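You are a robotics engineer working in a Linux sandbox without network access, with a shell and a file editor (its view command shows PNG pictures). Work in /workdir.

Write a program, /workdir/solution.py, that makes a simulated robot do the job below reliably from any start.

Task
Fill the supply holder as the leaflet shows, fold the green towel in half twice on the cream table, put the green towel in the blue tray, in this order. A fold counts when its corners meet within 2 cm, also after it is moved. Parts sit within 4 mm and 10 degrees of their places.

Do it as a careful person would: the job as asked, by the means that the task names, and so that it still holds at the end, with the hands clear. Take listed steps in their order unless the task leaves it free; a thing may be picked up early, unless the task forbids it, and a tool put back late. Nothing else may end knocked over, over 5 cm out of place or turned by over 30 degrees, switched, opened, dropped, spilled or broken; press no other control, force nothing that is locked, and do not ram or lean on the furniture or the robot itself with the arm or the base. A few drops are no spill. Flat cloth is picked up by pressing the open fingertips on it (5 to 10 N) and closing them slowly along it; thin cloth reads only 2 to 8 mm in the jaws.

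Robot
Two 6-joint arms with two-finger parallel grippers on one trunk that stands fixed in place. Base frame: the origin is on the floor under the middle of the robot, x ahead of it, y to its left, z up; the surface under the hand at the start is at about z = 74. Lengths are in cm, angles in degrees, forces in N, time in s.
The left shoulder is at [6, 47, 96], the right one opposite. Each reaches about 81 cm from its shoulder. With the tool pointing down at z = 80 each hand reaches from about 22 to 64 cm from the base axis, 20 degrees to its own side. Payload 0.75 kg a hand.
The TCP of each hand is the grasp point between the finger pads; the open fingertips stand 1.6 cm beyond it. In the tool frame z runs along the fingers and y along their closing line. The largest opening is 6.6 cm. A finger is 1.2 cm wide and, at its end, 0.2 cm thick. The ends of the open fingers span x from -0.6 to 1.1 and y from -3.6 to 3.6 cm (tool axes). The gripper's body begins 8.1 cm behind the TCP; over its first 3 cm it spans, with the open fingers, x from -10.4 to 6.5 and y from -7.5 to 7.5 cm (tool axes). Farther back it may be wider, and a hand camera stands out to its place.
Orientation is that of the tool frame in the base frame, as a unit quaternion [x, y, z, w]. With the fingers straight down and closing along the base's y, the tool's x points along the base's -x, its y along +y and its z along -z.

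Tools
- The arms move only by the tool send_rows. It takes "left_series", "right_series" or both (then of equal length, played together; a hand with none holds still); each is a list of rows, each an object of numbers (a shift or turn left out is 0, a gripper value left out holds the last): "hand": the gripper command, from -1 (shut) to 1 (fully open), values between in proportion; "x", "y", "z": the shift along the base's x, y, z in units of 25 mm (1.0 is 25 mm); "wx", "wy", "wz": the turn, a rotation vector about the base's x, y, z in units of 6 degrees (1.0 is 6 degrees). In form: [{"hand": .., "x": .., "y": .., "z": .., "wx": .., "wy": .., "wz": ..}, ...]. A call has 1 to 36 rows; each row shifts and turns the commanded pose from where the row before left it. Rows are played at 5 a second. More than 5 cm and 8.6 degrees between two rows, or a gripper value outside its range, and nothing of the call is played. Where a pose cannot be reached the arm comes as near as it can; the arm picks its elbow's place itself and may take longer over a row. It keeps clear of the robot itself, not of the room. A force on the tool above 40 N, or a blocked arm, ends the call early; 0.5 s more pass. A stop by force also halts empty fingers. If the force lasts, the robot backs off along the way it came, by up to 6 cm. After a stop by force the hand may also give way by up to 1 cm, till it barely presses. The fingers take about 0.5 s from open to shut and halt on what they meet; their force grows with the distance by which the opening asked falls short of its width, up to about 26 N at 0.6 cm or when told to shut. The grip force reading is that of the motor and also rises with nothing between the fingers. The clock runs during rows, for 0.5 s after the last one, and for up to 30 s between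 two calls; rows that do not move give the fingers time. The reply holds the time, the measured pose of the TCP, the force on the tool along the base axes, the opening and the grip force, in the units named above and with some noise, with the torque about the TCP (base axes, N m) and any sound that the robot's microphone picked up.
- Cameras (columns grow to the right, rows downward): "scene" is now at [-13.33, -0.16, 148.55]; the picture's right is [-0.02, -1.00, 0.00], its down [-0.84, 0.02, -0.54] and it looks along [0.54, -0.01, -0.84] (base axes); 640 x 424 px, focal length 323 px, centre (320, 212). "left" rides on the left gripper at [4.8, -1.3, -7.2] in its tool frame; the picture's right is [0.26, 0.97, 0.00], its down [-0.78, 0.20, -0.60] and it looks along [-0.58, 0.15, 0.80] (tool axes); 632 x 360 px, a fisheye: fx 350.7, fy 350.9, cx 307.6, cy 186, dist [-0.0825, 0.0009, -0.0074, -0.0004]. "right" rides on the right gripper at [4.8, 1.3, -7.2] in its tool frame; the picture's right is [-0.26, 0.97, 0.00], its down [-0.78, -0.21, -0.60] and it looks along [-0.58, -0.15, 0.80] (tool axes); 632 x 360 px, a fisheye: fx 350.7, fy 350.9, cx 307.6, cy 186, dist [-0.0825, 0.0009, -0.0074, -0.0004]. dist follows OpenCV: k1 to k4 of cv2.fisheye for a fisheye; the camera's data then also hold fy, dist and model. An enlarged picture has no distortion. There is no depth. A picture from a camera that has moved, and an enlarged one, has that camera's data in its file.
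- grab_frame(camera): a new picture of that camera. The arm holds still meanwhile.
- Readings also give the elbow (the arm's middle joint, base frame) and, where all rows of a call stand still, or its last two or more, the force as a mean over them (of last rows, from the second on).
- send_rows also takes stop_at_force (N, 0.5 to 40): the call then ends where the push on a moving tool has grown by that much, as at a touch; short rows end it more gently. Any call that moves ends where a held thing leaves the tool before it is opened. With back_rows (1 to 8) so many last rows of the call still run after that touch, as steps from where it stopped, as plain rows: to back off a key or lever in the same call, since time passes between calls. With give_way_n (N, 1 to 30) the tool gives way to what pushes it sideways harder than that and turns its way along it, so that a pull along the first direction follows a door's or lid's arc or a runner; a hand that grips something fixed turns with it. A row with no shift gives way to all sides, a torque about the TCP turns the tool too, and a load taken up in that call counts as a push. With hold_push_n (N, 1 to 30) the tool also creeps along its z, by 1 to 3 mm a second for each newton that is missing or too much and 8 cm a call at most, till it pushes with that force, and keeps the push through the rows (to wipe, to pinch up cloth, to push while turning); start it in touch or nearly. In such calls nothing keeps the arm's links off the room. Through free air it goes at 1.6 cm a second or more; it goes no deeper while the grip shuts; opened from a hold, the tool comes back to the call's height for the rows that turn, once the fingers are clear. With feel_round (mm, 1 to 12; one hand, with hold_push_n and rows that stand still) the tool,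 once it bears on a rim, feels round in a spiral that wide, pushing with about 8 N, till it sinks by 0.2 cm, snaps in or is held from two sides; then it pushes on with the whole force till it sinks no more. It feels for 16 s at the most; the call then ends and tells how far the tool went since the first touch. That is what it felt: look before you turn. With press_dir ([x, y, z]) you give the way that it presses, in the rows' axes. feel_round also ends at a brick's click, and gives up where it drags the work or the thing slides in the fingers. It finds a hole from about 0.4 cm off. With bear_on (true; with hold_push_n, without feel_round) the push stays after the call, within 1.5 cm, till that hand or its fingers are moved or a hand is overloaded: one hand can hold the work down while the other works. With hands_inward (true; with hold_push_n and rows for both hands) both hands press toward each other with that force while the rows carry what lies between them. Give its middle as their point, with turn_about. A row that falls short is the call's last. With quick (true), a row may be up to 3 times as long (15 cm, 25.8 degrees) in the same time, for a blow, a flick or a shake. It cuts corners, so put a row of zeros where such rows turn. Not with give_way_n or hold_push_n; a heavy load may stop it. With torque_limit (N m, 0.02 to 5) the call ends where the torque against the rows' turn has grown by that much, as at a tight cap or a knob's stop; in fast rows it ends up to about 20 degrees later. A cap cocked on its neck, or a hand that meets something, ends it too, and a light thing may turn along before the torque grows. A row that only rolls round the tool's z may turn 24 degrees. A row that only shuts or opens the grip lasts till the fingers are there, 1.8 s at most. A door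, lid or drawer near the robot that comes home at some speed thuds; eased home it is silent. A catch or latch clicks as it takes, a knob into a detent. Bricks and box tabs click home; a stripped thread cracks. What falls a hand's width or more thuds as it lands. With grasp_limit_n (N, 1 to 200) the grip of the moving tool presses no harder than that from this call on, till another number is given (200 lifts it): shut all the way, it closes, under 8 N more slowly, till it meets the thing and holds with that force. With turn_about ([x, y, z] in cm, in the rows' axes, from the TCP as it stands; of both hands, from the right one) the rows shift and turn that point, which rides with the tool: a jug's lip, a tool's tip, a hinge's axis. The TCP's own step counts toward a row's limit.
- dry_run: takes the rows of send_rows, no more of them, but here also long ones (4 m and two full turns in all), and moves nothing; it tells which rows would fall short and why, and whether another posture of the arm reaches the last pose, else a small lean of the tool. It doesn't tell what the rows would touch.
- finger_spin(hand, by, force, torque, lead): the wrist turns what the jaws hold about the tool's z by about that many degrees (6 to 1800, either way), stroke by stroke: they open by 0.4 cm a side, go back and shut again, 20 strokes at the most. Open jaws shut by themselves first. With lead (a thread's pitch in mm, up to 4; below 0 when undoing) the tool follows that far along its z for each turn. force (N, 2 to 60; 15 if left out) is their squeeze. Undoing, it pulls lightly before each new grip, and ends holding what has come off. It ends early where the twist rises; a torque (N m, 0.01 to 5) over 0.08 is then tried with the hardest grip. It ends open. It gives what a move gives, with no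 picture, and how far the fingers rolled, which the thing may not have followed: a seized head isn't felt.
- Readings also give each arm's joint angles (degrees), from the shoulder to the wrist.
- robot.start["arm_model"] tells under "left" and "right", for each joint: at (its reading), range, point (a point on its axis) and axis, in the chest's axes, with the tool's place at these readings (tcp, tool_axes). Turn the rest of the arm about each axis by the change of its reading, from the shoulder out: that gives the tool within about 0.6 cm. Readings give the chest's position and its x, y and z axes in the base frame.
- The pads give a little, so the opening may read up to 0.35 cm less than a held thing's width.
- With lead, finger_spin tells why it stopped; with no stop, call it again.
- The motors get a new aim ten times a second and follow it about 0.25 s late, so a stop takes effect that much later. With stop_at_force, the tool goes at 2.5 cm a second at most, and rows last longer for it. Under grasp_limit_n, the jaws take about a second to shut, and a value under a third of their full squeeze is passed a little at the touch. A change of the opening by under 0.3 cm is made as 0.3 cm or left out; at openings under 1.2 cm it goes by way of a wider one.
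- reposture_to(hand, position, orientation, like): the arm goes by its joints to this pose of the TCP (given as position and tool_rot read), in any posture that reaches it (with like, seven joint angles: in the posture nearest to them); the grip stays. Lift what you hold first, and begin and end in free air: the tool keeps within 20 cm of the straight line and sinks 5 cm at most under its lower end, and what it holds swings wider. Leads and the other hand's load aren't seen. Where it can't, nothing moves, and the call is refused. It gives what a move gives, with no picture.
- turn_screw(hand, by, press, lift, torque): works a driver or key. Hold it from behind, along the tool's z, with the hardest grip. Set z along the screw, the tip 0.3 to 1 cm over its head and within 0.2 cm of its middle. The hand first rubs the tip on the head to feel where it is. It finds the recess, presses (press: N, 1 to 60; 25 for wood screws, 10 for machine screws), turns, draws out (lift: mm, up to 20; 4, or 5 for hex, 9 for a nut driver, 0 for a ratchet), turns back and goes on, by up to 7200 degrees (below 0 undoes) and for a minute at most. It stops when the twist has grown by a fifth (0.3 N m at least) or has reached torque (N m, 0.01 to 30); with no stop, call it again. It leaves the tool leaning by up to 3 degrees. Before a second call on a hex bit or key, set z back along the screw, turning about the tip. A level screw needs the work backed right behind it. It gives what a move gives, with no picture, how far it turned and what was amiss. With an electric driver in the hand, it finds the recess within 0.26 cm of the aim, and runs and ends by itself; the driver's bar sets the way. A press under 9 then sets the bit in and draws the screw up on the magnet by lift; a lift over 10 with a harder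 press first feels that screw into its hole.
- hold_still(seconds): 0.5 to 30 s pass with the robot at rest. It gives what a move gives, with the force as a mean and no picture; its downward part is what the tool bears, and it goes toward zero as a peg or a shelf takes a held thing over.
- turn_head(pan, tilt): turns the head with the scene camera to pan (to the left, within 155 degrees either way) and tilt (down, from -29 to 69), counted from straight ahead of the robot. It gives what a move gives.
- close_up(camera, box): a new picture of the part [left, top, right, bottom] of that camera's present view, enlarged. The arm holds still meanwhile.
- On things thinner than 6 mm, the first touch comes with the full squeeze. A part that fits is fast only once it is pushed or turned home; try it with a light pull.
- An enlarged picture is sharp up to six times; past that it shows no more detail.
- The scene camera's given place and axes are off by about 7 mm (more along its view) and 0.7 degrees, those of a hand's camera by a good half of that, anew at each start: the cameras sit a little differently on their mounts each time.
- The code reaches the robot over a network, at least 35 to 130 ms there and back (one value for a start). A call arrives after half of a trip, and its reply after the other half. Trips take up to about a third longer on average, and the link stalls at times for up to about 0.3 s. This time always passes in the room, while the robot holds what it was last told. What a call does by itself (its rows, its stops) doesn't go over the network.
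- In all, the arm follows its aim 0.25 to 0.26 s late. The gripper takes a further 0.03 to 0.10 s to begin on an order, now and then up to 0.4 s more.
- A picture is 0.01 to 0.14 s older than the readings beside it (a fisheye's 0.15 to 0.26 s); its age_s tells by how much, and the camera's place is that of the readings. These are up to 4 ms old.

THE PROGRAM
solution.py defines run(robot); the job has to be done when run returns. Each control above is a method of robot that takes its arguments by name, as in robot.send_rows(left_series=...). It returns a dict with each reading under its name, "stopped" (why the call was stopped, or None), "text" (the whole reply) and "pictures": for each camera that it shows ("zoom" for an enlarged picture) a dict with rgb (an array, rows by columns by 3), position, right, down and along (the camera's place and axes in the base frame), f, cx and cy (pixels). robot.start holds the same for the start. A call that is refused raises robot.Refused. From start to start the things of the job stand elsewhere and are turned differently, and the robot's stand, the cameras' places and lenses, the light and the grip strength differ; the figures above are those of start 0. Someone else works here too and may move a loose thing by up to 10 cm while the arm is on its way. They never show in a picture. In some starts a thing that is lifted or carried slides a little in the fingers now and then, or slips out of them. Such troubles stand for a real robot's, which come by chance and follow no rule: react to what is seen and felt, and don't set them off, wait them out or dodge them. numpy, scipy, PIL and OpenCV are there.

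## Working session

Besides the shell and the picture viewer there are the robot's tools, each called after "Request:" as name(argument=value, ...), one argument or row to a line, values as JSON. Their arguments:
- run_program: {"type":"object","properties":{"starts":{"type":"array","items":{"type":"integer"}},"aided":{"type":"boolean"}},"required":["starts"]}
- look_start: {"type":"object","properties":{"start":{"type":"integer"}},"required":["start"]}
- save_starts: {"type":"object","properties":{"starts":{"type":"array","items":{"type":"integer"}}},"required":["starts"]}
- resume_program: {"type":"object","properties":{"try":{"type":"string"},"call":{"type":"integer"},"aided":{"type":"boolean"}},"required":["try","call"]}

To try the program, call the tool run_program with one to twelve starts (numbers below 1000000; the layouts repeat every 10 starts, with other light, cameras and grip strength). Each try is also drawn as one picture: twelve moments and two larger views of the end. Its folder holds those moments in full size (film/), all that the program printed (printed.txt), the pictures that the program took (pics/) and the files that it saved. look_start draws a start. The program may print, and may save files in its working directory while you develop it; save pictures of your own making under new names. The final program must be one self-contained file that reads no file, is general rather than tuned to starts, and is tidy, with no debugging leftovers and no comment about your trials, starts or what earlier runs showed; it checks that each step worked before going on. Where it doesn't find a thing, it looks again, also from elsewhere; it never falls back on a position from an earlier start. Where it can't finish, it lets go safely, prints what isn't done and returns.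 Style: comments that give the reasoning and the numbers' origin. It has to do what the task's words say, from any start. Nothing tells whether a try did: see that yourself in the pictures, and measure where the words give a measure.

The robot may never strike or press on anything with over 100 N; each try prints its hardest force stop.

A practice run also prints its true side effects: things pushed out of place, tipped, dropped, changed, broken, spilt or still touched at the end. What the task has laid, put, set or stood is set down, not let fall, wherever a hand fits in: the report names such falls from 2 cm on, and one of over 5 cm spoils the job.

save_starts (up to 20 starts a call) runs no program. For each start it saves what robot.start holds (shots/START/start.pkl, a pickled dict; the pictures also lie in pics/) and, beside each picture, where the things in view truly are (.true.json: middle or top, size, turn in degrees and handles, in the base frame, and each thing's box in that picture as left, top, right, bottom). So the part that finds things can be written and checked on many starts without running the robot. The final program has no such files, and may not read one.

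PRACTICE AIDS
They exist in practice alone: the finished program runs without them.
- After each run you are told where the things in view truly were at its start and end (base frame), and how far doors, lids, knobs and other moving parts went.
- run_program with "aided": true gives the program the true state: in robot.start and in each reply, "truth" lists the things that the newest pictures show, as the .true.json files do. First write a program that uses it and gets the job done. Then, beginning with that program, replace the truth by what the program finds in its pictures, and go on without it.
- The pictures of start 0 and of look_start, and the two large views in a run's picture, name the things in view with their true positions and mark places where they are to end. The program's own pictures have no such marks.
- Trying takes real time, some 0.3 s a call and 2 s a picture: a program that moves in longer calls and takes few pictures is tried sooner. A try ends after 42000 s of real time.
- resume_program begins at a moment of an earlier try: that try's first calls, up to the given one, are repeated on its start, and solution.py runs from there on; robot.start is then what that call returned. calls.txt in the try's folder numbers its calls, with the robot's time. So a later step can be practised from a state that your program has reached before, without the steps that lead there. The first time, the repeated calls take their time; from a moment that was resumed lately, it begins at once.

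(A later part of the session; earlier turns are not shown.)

View /workdir/runs/074_start306/film.png

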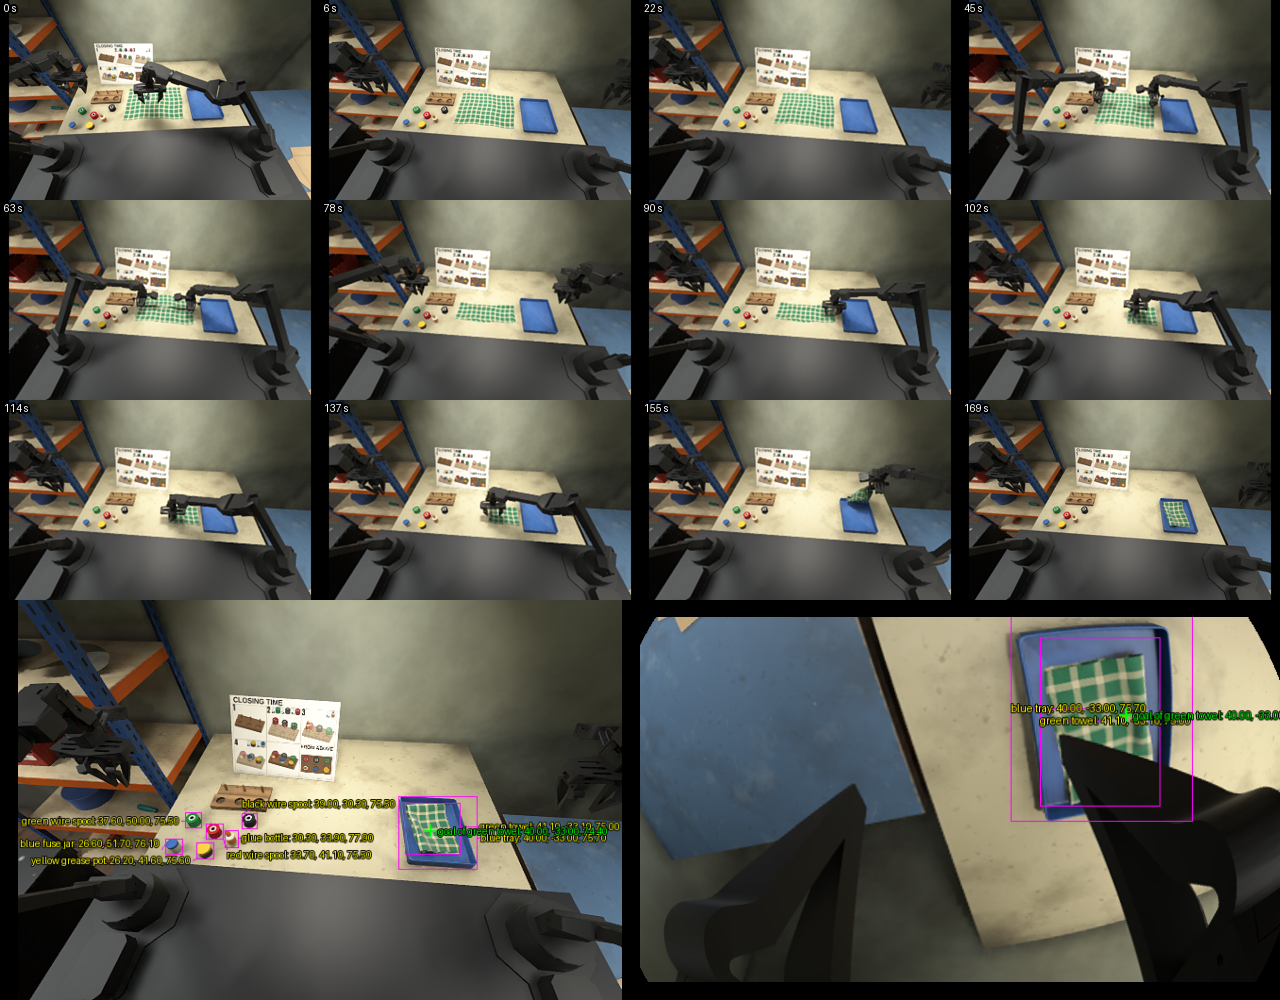

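```bash
cd /workdir; wc -l src/*.py; cat src/60_cloth.py
```

```text
  136 src/10_geometry.py
  301 src/15_things.py
  287 src/20_robot.py
  143 src/30_calib.py
  215 src/40_survey.py
  227 src/50_fill.py
  242 src/60_cloth.py
   35 src/90_main.py
 1586 total

# ---------------------------------------------------------------- folding the towel

LAYER = 0.1   # thickness of the pressed cloth, and what each layer adds twice to the reading of the shut jaws
# Above the usual 5 to 10 N: some of the push is lost to the joints' friction, and both fingers have to bear.
PRESS = 16
PINCH = 5.2   # opening for the first crease: wider, the fingers gather a lopsided double pleat; narrower, they slip


class Folder:
    """Folds the towel and takes it to the tray.

    The cloth is stiff and slippery: held by its corners it curls. So the first fold is made by lifting the
    towel along the crease, and the second by carrying one end of the taut strip over to the other.
    """

    def __init__(self, rig, table_edge, tray):
        self.rig, self.arms = rig, (rig.left, rig.right)
        self.near = max(table_edge + 2.0, 32.0)   # the folded towel's near side: close to the robot, for its reach
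        # Its middle after the first fold, so that a finger fits between its right end and the tray.
        self.middle = np.clip(tray.pos[1] + Tray.HALF[1] + 5 + TOWEL_SIZE[1] / 2, 0, 4)

    def carry(self, paths, speed=12):
        """Move with cloth in the fingers. A move stops when the cloth settles flatter in them, so go on from there."""
        for _ in range(4):
            arm, poses = next(iter(paths.items()))
            points = [arm.pose()[0]] + [pos for pos, _ in poses]
            stopped = self.rig.move(paths, speed)
            here = arm.pose()[0]
            log('  carried',[(a.pose()[0]-p[-1][0],a.width) for a,p in paths.items()],stopped and stopped[:50]) #DEV
            if not stopped and norm(here - points[-1]) < 2.5:
                return
            leg = np.argmin([norm(here - a) + norm(b - here) - norm(b - a) for a, b in zip(points, points[1:])])
            leg = min(leg + (not stopped), len(poses) - 1)   # no stop: that pose was out of reach
            paths = {arm: poses[leg:] for arm, poses in paths.items()}

    def press(self, arms, rows=({},) * 6, **options):
        """Play rows for one or both hands while their fingertips bear on what is under them."""
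        series = {f"{arm.side}_series": list(rows) for arm in arms}
        return self.rig.call("send_rows", **series, press_dir=[0, 0, -1], **{"hold_push_n": PRESS, **options})["stopped"]

    def touch_down(self, goals, opening, **options):
        """Set the fingertips of one or both hands down at these (point, tool axes) and keep them pressed."""
        for height, speed in ((2.2, 8), (1.1, 5)):
            self.rig.move({arm: [tips(point, height, axes)] for arm, (point, axes) in goals.items()}, speed, opening)
            opening = None
        self.press(goals, bear_on=True, **options)

    def level(self, arms):
        """Half a degree of tilt leaves one finger in the air; giving way to the torque brings both to bear."""
        self.press(arms, bear_on=True, give_way_n=3)
        log('  level',[(tipof(a),rotvec(a.pose()[1]@DOWN.T),a.reading('force'),a.reading('ft_torque')) for a in arms]) #DEV

    def close(self, arms, opening, steps=np.zeros((11, 6)), **options):
        """Shut the pressed fingers slowly, while the hand makes these steps (turn, shift)."""
        rest = list(zip(np.linspace(opening, 0, 12)[1:], steps))
        # The call ends early whenever the pleat gives, as if something had left the fingers: go on from there.
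        while rest and self.press(arms, [{"hand": hand_value(w), **row(step)} for w, step in rest] + [{}],
                                  grasp_limit_n=200, **options):
            log('  closing',self.rig.state['stopped'][:60],[a.width for a in arms]) #DEV
            rest = [(w, step) for w, step in rest[1:] if w < max(arm.width for arm in arms) - 0.1]
        self.rig.call("send_rows", **{f"{arm.side}_series": [{"hand": -1}] for arm in arms})
        log('  shut',[(tipof(a),a.width,rotvec(a.pose()[1]@DOWN.T)) for a in arms]) #DEV
        if min(arm.width for arm in arms) < 0.15:
            raise Setback("the fingers have not caught the cloth")

    def sweep(self, seen, edge, inward, axes, pin, thickness, wind):
        """Gather all layers at an edge: the outer finger slides on the bare table and pushes them against the
        inner one, which stands still on them, pin cm from the edge. Pinched from above, only the top layer would come."""
        arm, across, opening = self.rig.right, np.cross(inward, UP), min(pin + 0.7, FULL)
        tilts = np.minimum(np.degrees(np.arctan2(thickness, np.linspace(opening, 0, 12))), 8)
        def rep(name): #DEV
            t,R,w=tipof(arm),arm.pose()[1],arm.width; e=[t+sg*w/2*R[:,1]*np.sign(R[:,1]@inward) for sg in (1,-1)] #DEV
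            log('  SW',name,'w',w,'tilt',round(float(rotvec(R@axes.T)@across),1),'in',round(float((e[0]-edge)@inward),2),'out',round(float((e[1]-edge)@inward),2),'F',round(-(inward@arm.reading('force')),1),arm.reading('force')[2],'T',round(-(across@arm.reading('ft_torque')),2)) #DEV
        point, tilted = edge + inward * (pin - opening / 2), rot(across * tilts[0]) @ axes
        arm.go(tips(point, 5.5, tilted), speed=17, opening=opening)
        check_unmoved(self.rig, seen.view, seen.outline, "green", "towel")
        self.touch_down({arm: (point, tilted)}, opening)
        self.level([arm])
        rep('level'); record(arm,'level',edge=edge,inward=inward) #DEV
        # The soft arm has to be wound up against the outer finger's friction, and tilted to keep that finger down.
        early = wind * (np.arange(11) < 3) / 3
        self.close([arm], opening, [np.r_[across * tilt, inward * (shift - TIP * np.radians(tilt))]
                                    for tilt, shift in zip(np.diff(tilts) + 2 * early, opening / 22 + early)])
        rep('end'); record(arm,'shut') #DEV

    def let_out(self, way, step, rows):
        """Undo a sweep: the inner finger pins the layers, so that none slips back while the hem unrolls."""
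        arm = self.rig.right
        self.press([arm], [{}] * 6, hold_push_n=6, bear_on=True)
        record(arm,'pinned'); log('   tip',tipof(arm),arm.reading('force')) #DEV
        self.press([arm], [{"hand": hand_value(w), **row(np.r_[0, 0, 0, step * way])} for w in np.linspace(1.2, 6.4, rows)] + [{}] * 2,
                   hold_push_n=6, bear_on=True)
        record(arm,'opened'); log('   tip',tipof(arm),arm.reading('force'),self.rig.state['stopped']) #DEV
        tcp, axes = arm.pose()
        arm.go((tcp + 7 * UP, axes), (tcp + 14 * UP, axes), speed=15)

    def look(self, low, high):
        """What shows of the towel between these two corners on the table."""
        box = block(at(low, TABLE), at(high, TABLE + 3))
        return Towel(self.rig.zoom(box), box)

    def find(self, size, what):
        """The towel, which should now be about this long along x and y."""
        towel = look_for(self.rig, find_towel, "the towel")
        log('SEEN',what,towel.size,towel.corners[:,:2].ravel(),cs(self.rig)); keept(towel) #DEV
        if np.abs(towel.size - size).max() > 3.5:
            raise Trouble(f"the towel does not lie {what}: it measures {towel.size[0]:.0f} by {towel.size[1]:.0f} cm")
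        return towel

    def pinch(self):
        """Pinch the flat towel on its long middle line, 3 cm from each end. Returns both (point, tool axes)."""
        right, towel = self.rig.right, self.find(TOWEL_SIZE, "flat")
        first_sighting(right, towel)
        for y in (-3, -15):   # the right arm's postures in the two later grasps
            xy = (max(self.near + 6, towel.middle[0] - 8), towel.middle[1] + y)
            right.go(right.reachable(xy, 14, DOWN), right.reachable(xy, 9, DOWN), speed=17)
            sight_towel(right, towel)
        ends = (towel.corners[0] + towel.corners[3]) / 2, (towel.corners[1] + towel.corners[2]) / 2
        along, goals = unit(ends[0] - ends[1]), {}
        for arm, end in zip(self.arms, ends):   # the half degree takes the excess load off the nearer finger
            goals[arm] = end - arm.sign * 3 * along, rot(0.5 * along) @ tool(heading(along) - 90 - arm.sign * 90)
        self.rig.move({arm: [tips(point, 14, axes), tips(point, 7, axes)] for arm, (point, axes) in goals.items()}, 17, PINCH)
        for arm in self.arms:
            sight_towel(arm, towel)
        c0=corners(self.rig) #DEV
        self.rig.move({arm: [tips(point, 5, axes)] for arm, (point, axes) in goals.items()}, 17)
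        self.touch_down(goals, PINCH)
        self.level(self.arms)
        self.close(self.arms, PINCH)
        cs(self.rig,towel.middle); log('PINCH',(corners(self.rig)-c0)[[0,3,1,2],0]) #DEV
        return goals

    def first_fold(self):
        """Lift the towel by its middle line till the halves hang together, and lay them down away from the robot."""
        goals = self.pinch()
        half = norm(self.arms[0].pose()[0] - self.arms[1].pose()[0]) / 2 + 0.1

        def over(arm, x, z, lean):   # x from the crease's place
            return arm.reachable((self.near + 14 + x, self.middle + arm.sign * half), z, rot([0, lean, 0]) @ tool(-arm.sign * 90))

        lay = [(-21, 17, 0), (-21, 14.5, 0), (-12.3, 10.3, 6), (-7.3, 5, 12)]
        self.carry({arm: [tips(point, 6, axes), tips(point, 17, axes)] + [over(arm, *p) for p in lay]
                    for arm, (point, axes) in goals.items()})
        self.carry({arm: [over(arm, -3.3, 2.5, 14), over(arm, -1.3, 1.8, 14)] for arm in self.arms})
        self.rig.call("send_rows", **{f"{arm.side}_series": [{"hand": hand_value(2.5)}, {}] for arm in self.arms})
        self.rig.move({arm: [over(arm, 2.7, 2.5, 10), over(arm, 2.7, 10, 0)] for arm in self.arms}, 14)
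        self.rig.move({arm: [([32, arm.sign * 38, 98], DOWN)] for arm in self.arms}, 17)
        self.rig.park()

    def second_fold(self):
        """Take the strip's right end, draw it up till the left end lies in the middle, and carry it over to that."""
        arm, strip = self.rig.right, self.find(TOWEL_SIZE / [2, 1], "folded once")
        ahead, left = strip.axes.T[:2]
        # Held in its middle, the end stays flat; held off it, the longer side droops.
        end = strip.edge(strip.edge(strip.corners[1] + 5 * ahead + 4 * left, -ahead) + 6.9 * ahead, -left)
        x = end[0]
        arm.go(([32, -38, 98], DOWN), speed=17)
        self.sweep(strip, end, left, tool(heading(ahead)), P['pin2'], P['thick2'], P['wind2'])

        def over(xy, z, lean, turn=0):   # the hand leans to the left
            return arm.reachable(xy, z, rot([0, 0, turn]) @ rot([-lean, 0, 0]) @ DOWN)

        self.carry({arm: [over((x, -19), 7, -10), over((x, -25), 13, -20), over((x, -29), 17, -15)]})
        snap(self.rig,'HUNG',np.array([x,-15,TABLE+4]),17) #DEV
        tail = self.look((x - 13, -8), (x + 12, 8))
        log('dragged',0,cs(self.rig)); log('  seen',tail.corners[:,:2].ravel()); keept(tail) #DEV
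        side = [tail.edge(tail.corners[0] + 5 * AHEAD - back * LEFT, -AHEAD, 0.5) for back in (1.5, 7)]
        turn = np.clip(heading(side[0] - side[1]) - 91, -8, 8)   # the towel's own edge runs a degree askew
        ahead, left = rot([0, 0, turn]).T[:2]
        # The held end lands a little beyond the hand's line, and the more so the more the drag has turned the tail.
        end = tail.edge(side[0] + (6.3 - 0.13 * np.clip(turn, -5, 3)) * ahead, left)
        log('  turn',round(turn,1),'end',end) #DEV
        self.carry({arm: [over(end - back * left, z, lean, turn) for back, z, lean in ((19.3, 17, 0), (12.3, 11, 10), (6.9, 5.5, 10))]})
        end += towel_shift(arm, tail, end - [4, 4.5, 0], end + [3.5, 2.5, 0])   # the tail follows the hand a little
        self.carry({arm: [over(end - P['short'] * left, 1.5, -2, turn)]}, speed=8)
        log('  down',tipof(arm)-end) #DEV
        self.let_out(left, 0.5, 6)
        arm.go(over(end - 22 * LEFT, 14, 0), speed=17, opening=0)
        corner = self.look((x - 13, -8), (x + 12, 8)).corners[0]
        self.pat(at(corner + 1.3 * ahead - P['pat'] * left, TABLE), left, DOWN)
        self.rig.park()

    def pat(self, point, outward, axes):
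        """The grip leaves the layers' ends bent up: come at them from behind and press them flat at this point."""
        arm, floor = self.rig.right, point[2] - TABLE
        log('  before pat',point,cs(self.rig)) #DEV
        arm.go(*(tips(point - 2 * outward, floor + z, axes) for z in (7, 4)), speed=17, opening=0)
        arm.go(tips(point - 2 * outward, floor + 2.2, axes), tips(point, floor + 1.4, axes), speed=5)
        self.press([arm], hold_push_n=6, bear_on=True)
        log('   pat',tipof(arm)-point,arm.reading('force')); record(arm,'pat') #DEV
        arm.go(tips(point, floor + 7, axes), speed=12)
        record(arm,'patted') #DEV

    def transfer(self):
        """Lift the folded towel by its open end and lay it into the tray, drawing it towards the robot."""
        arm = self.rig.right
        self.find(TOWEL_SIZE / 2, "folded twice")
        savecal(self.rig,edge=self.near-2); before(self) #DEV
        overview = self.rig.zoom(OVERVIEW)
        tray = look_for(self.rig, find_tray, "the tray", overview).levelled()
        way, side = tray.axes.T[:2]
        rim = tray.world(block(at(-Tray.HALF, 0), at(Tray.HALF + [3, 0], 0)))   # its far wall hides 3 cm of table

        def pose(xy, z, yaw, lean=0):
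            return arm.reachable(xy, z, rot([0, 0, heading(way)]) @ rot([0, -lean, 0]) @ tool(yaw))

        for z in (14, 7):
            arm.go(pose(tray.world([-5, -5, 0]), z, 90), speed=17)
            view = arm.look()
            check_unmoved(self.rig, overview, rim, "blue", "tray")
            sight_thing(arm, view, tray, 1.2)
        arm.go(pose(tray.world([-5, -5, 0]), 16, 90), ([32, -38, 98], DOWN), speed=17)
        pack = self.find(TOWEL_SIZE / 2, "folded twice")
        ahead, left = pack.axes.T[:2]
        end = pack.edge(pack.corners[0] + P['d'] * ahead, left)
        self.sweep(pack, end, -left, arm.reachable(end, 0, tool(heading(ahead)))[1], P['pin'], 0.5, P['wind'])
        start = arm.pose()[0]

        lay = [(9.5, 22, 15), (9, 17, 20), (4.5, 11.5, 25), (-1, 7, 25), (-7.5, 3.8, 10), (-9.2, 2, 0)]   # along the tray, height, lean
        lay = [pose(tray.pos + x * way + (P['d'] - 6.8) * side, z, 90, lean) for x, z, lean in lay]
        self.carry({arm: [pose(start, 7, 0), pose(start - 5 * LEFT, 22, 0)]})
        record(arm,'hung') #DEV
        self.carry({arm: [pose((start + lay[0][0]) / 2, 24, 45, 10)] + lay[:2]})
        self.carry({arm: lay[2:5]})
        self.carry({arm: lay[5:]}, speed=8)
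        self.let_out(way, 0.37, 8)
        record(arm,'lifted') #DEV
        for x in P['pats']:
            self.pat(tray.world([x, -5.3, 0.4]), -way, lay[-1][1])
        arm.go(pose(tray.pos, 16, 90), speed=17)
        self.rig.park()
        snap(self.rig,'END',tray.pos) #DEV
        after(self,tray,pose) #DEV

    def check_stowed(self):
        tray = look_for(self.rig, find_tray, "the tray").levelled()
        towel = look_for(self.rig, find_towel, "the towel")
        inside = np.all(np.abs(tray.local(towel.outline)[:, :2]) < Tray.HALF + [2, 1], axis=1)
        log('STOWED',inside.mean(),towel.size) #DEV
        if inside.mean() < 0.95:
            raise Trouble("the towel does not lie within the tray")
```

```bash
cd /workdir; cat dev/exp45.py
```

```text
_run=run
def run(robot):
    global P; cloth_only()
    P=draw(robot,short=[3.75],pin2=[5.3],wind2=[0.3],thick2=[0.11],pat=[1.8],d=[2.5],pin=[6.0],wind=[1.5],pats=[(-5.3,-6.5),(-6.3,-5.2)]); log('VAR',{k:P[k] for k in('pats',)})
    _run(robot)
```

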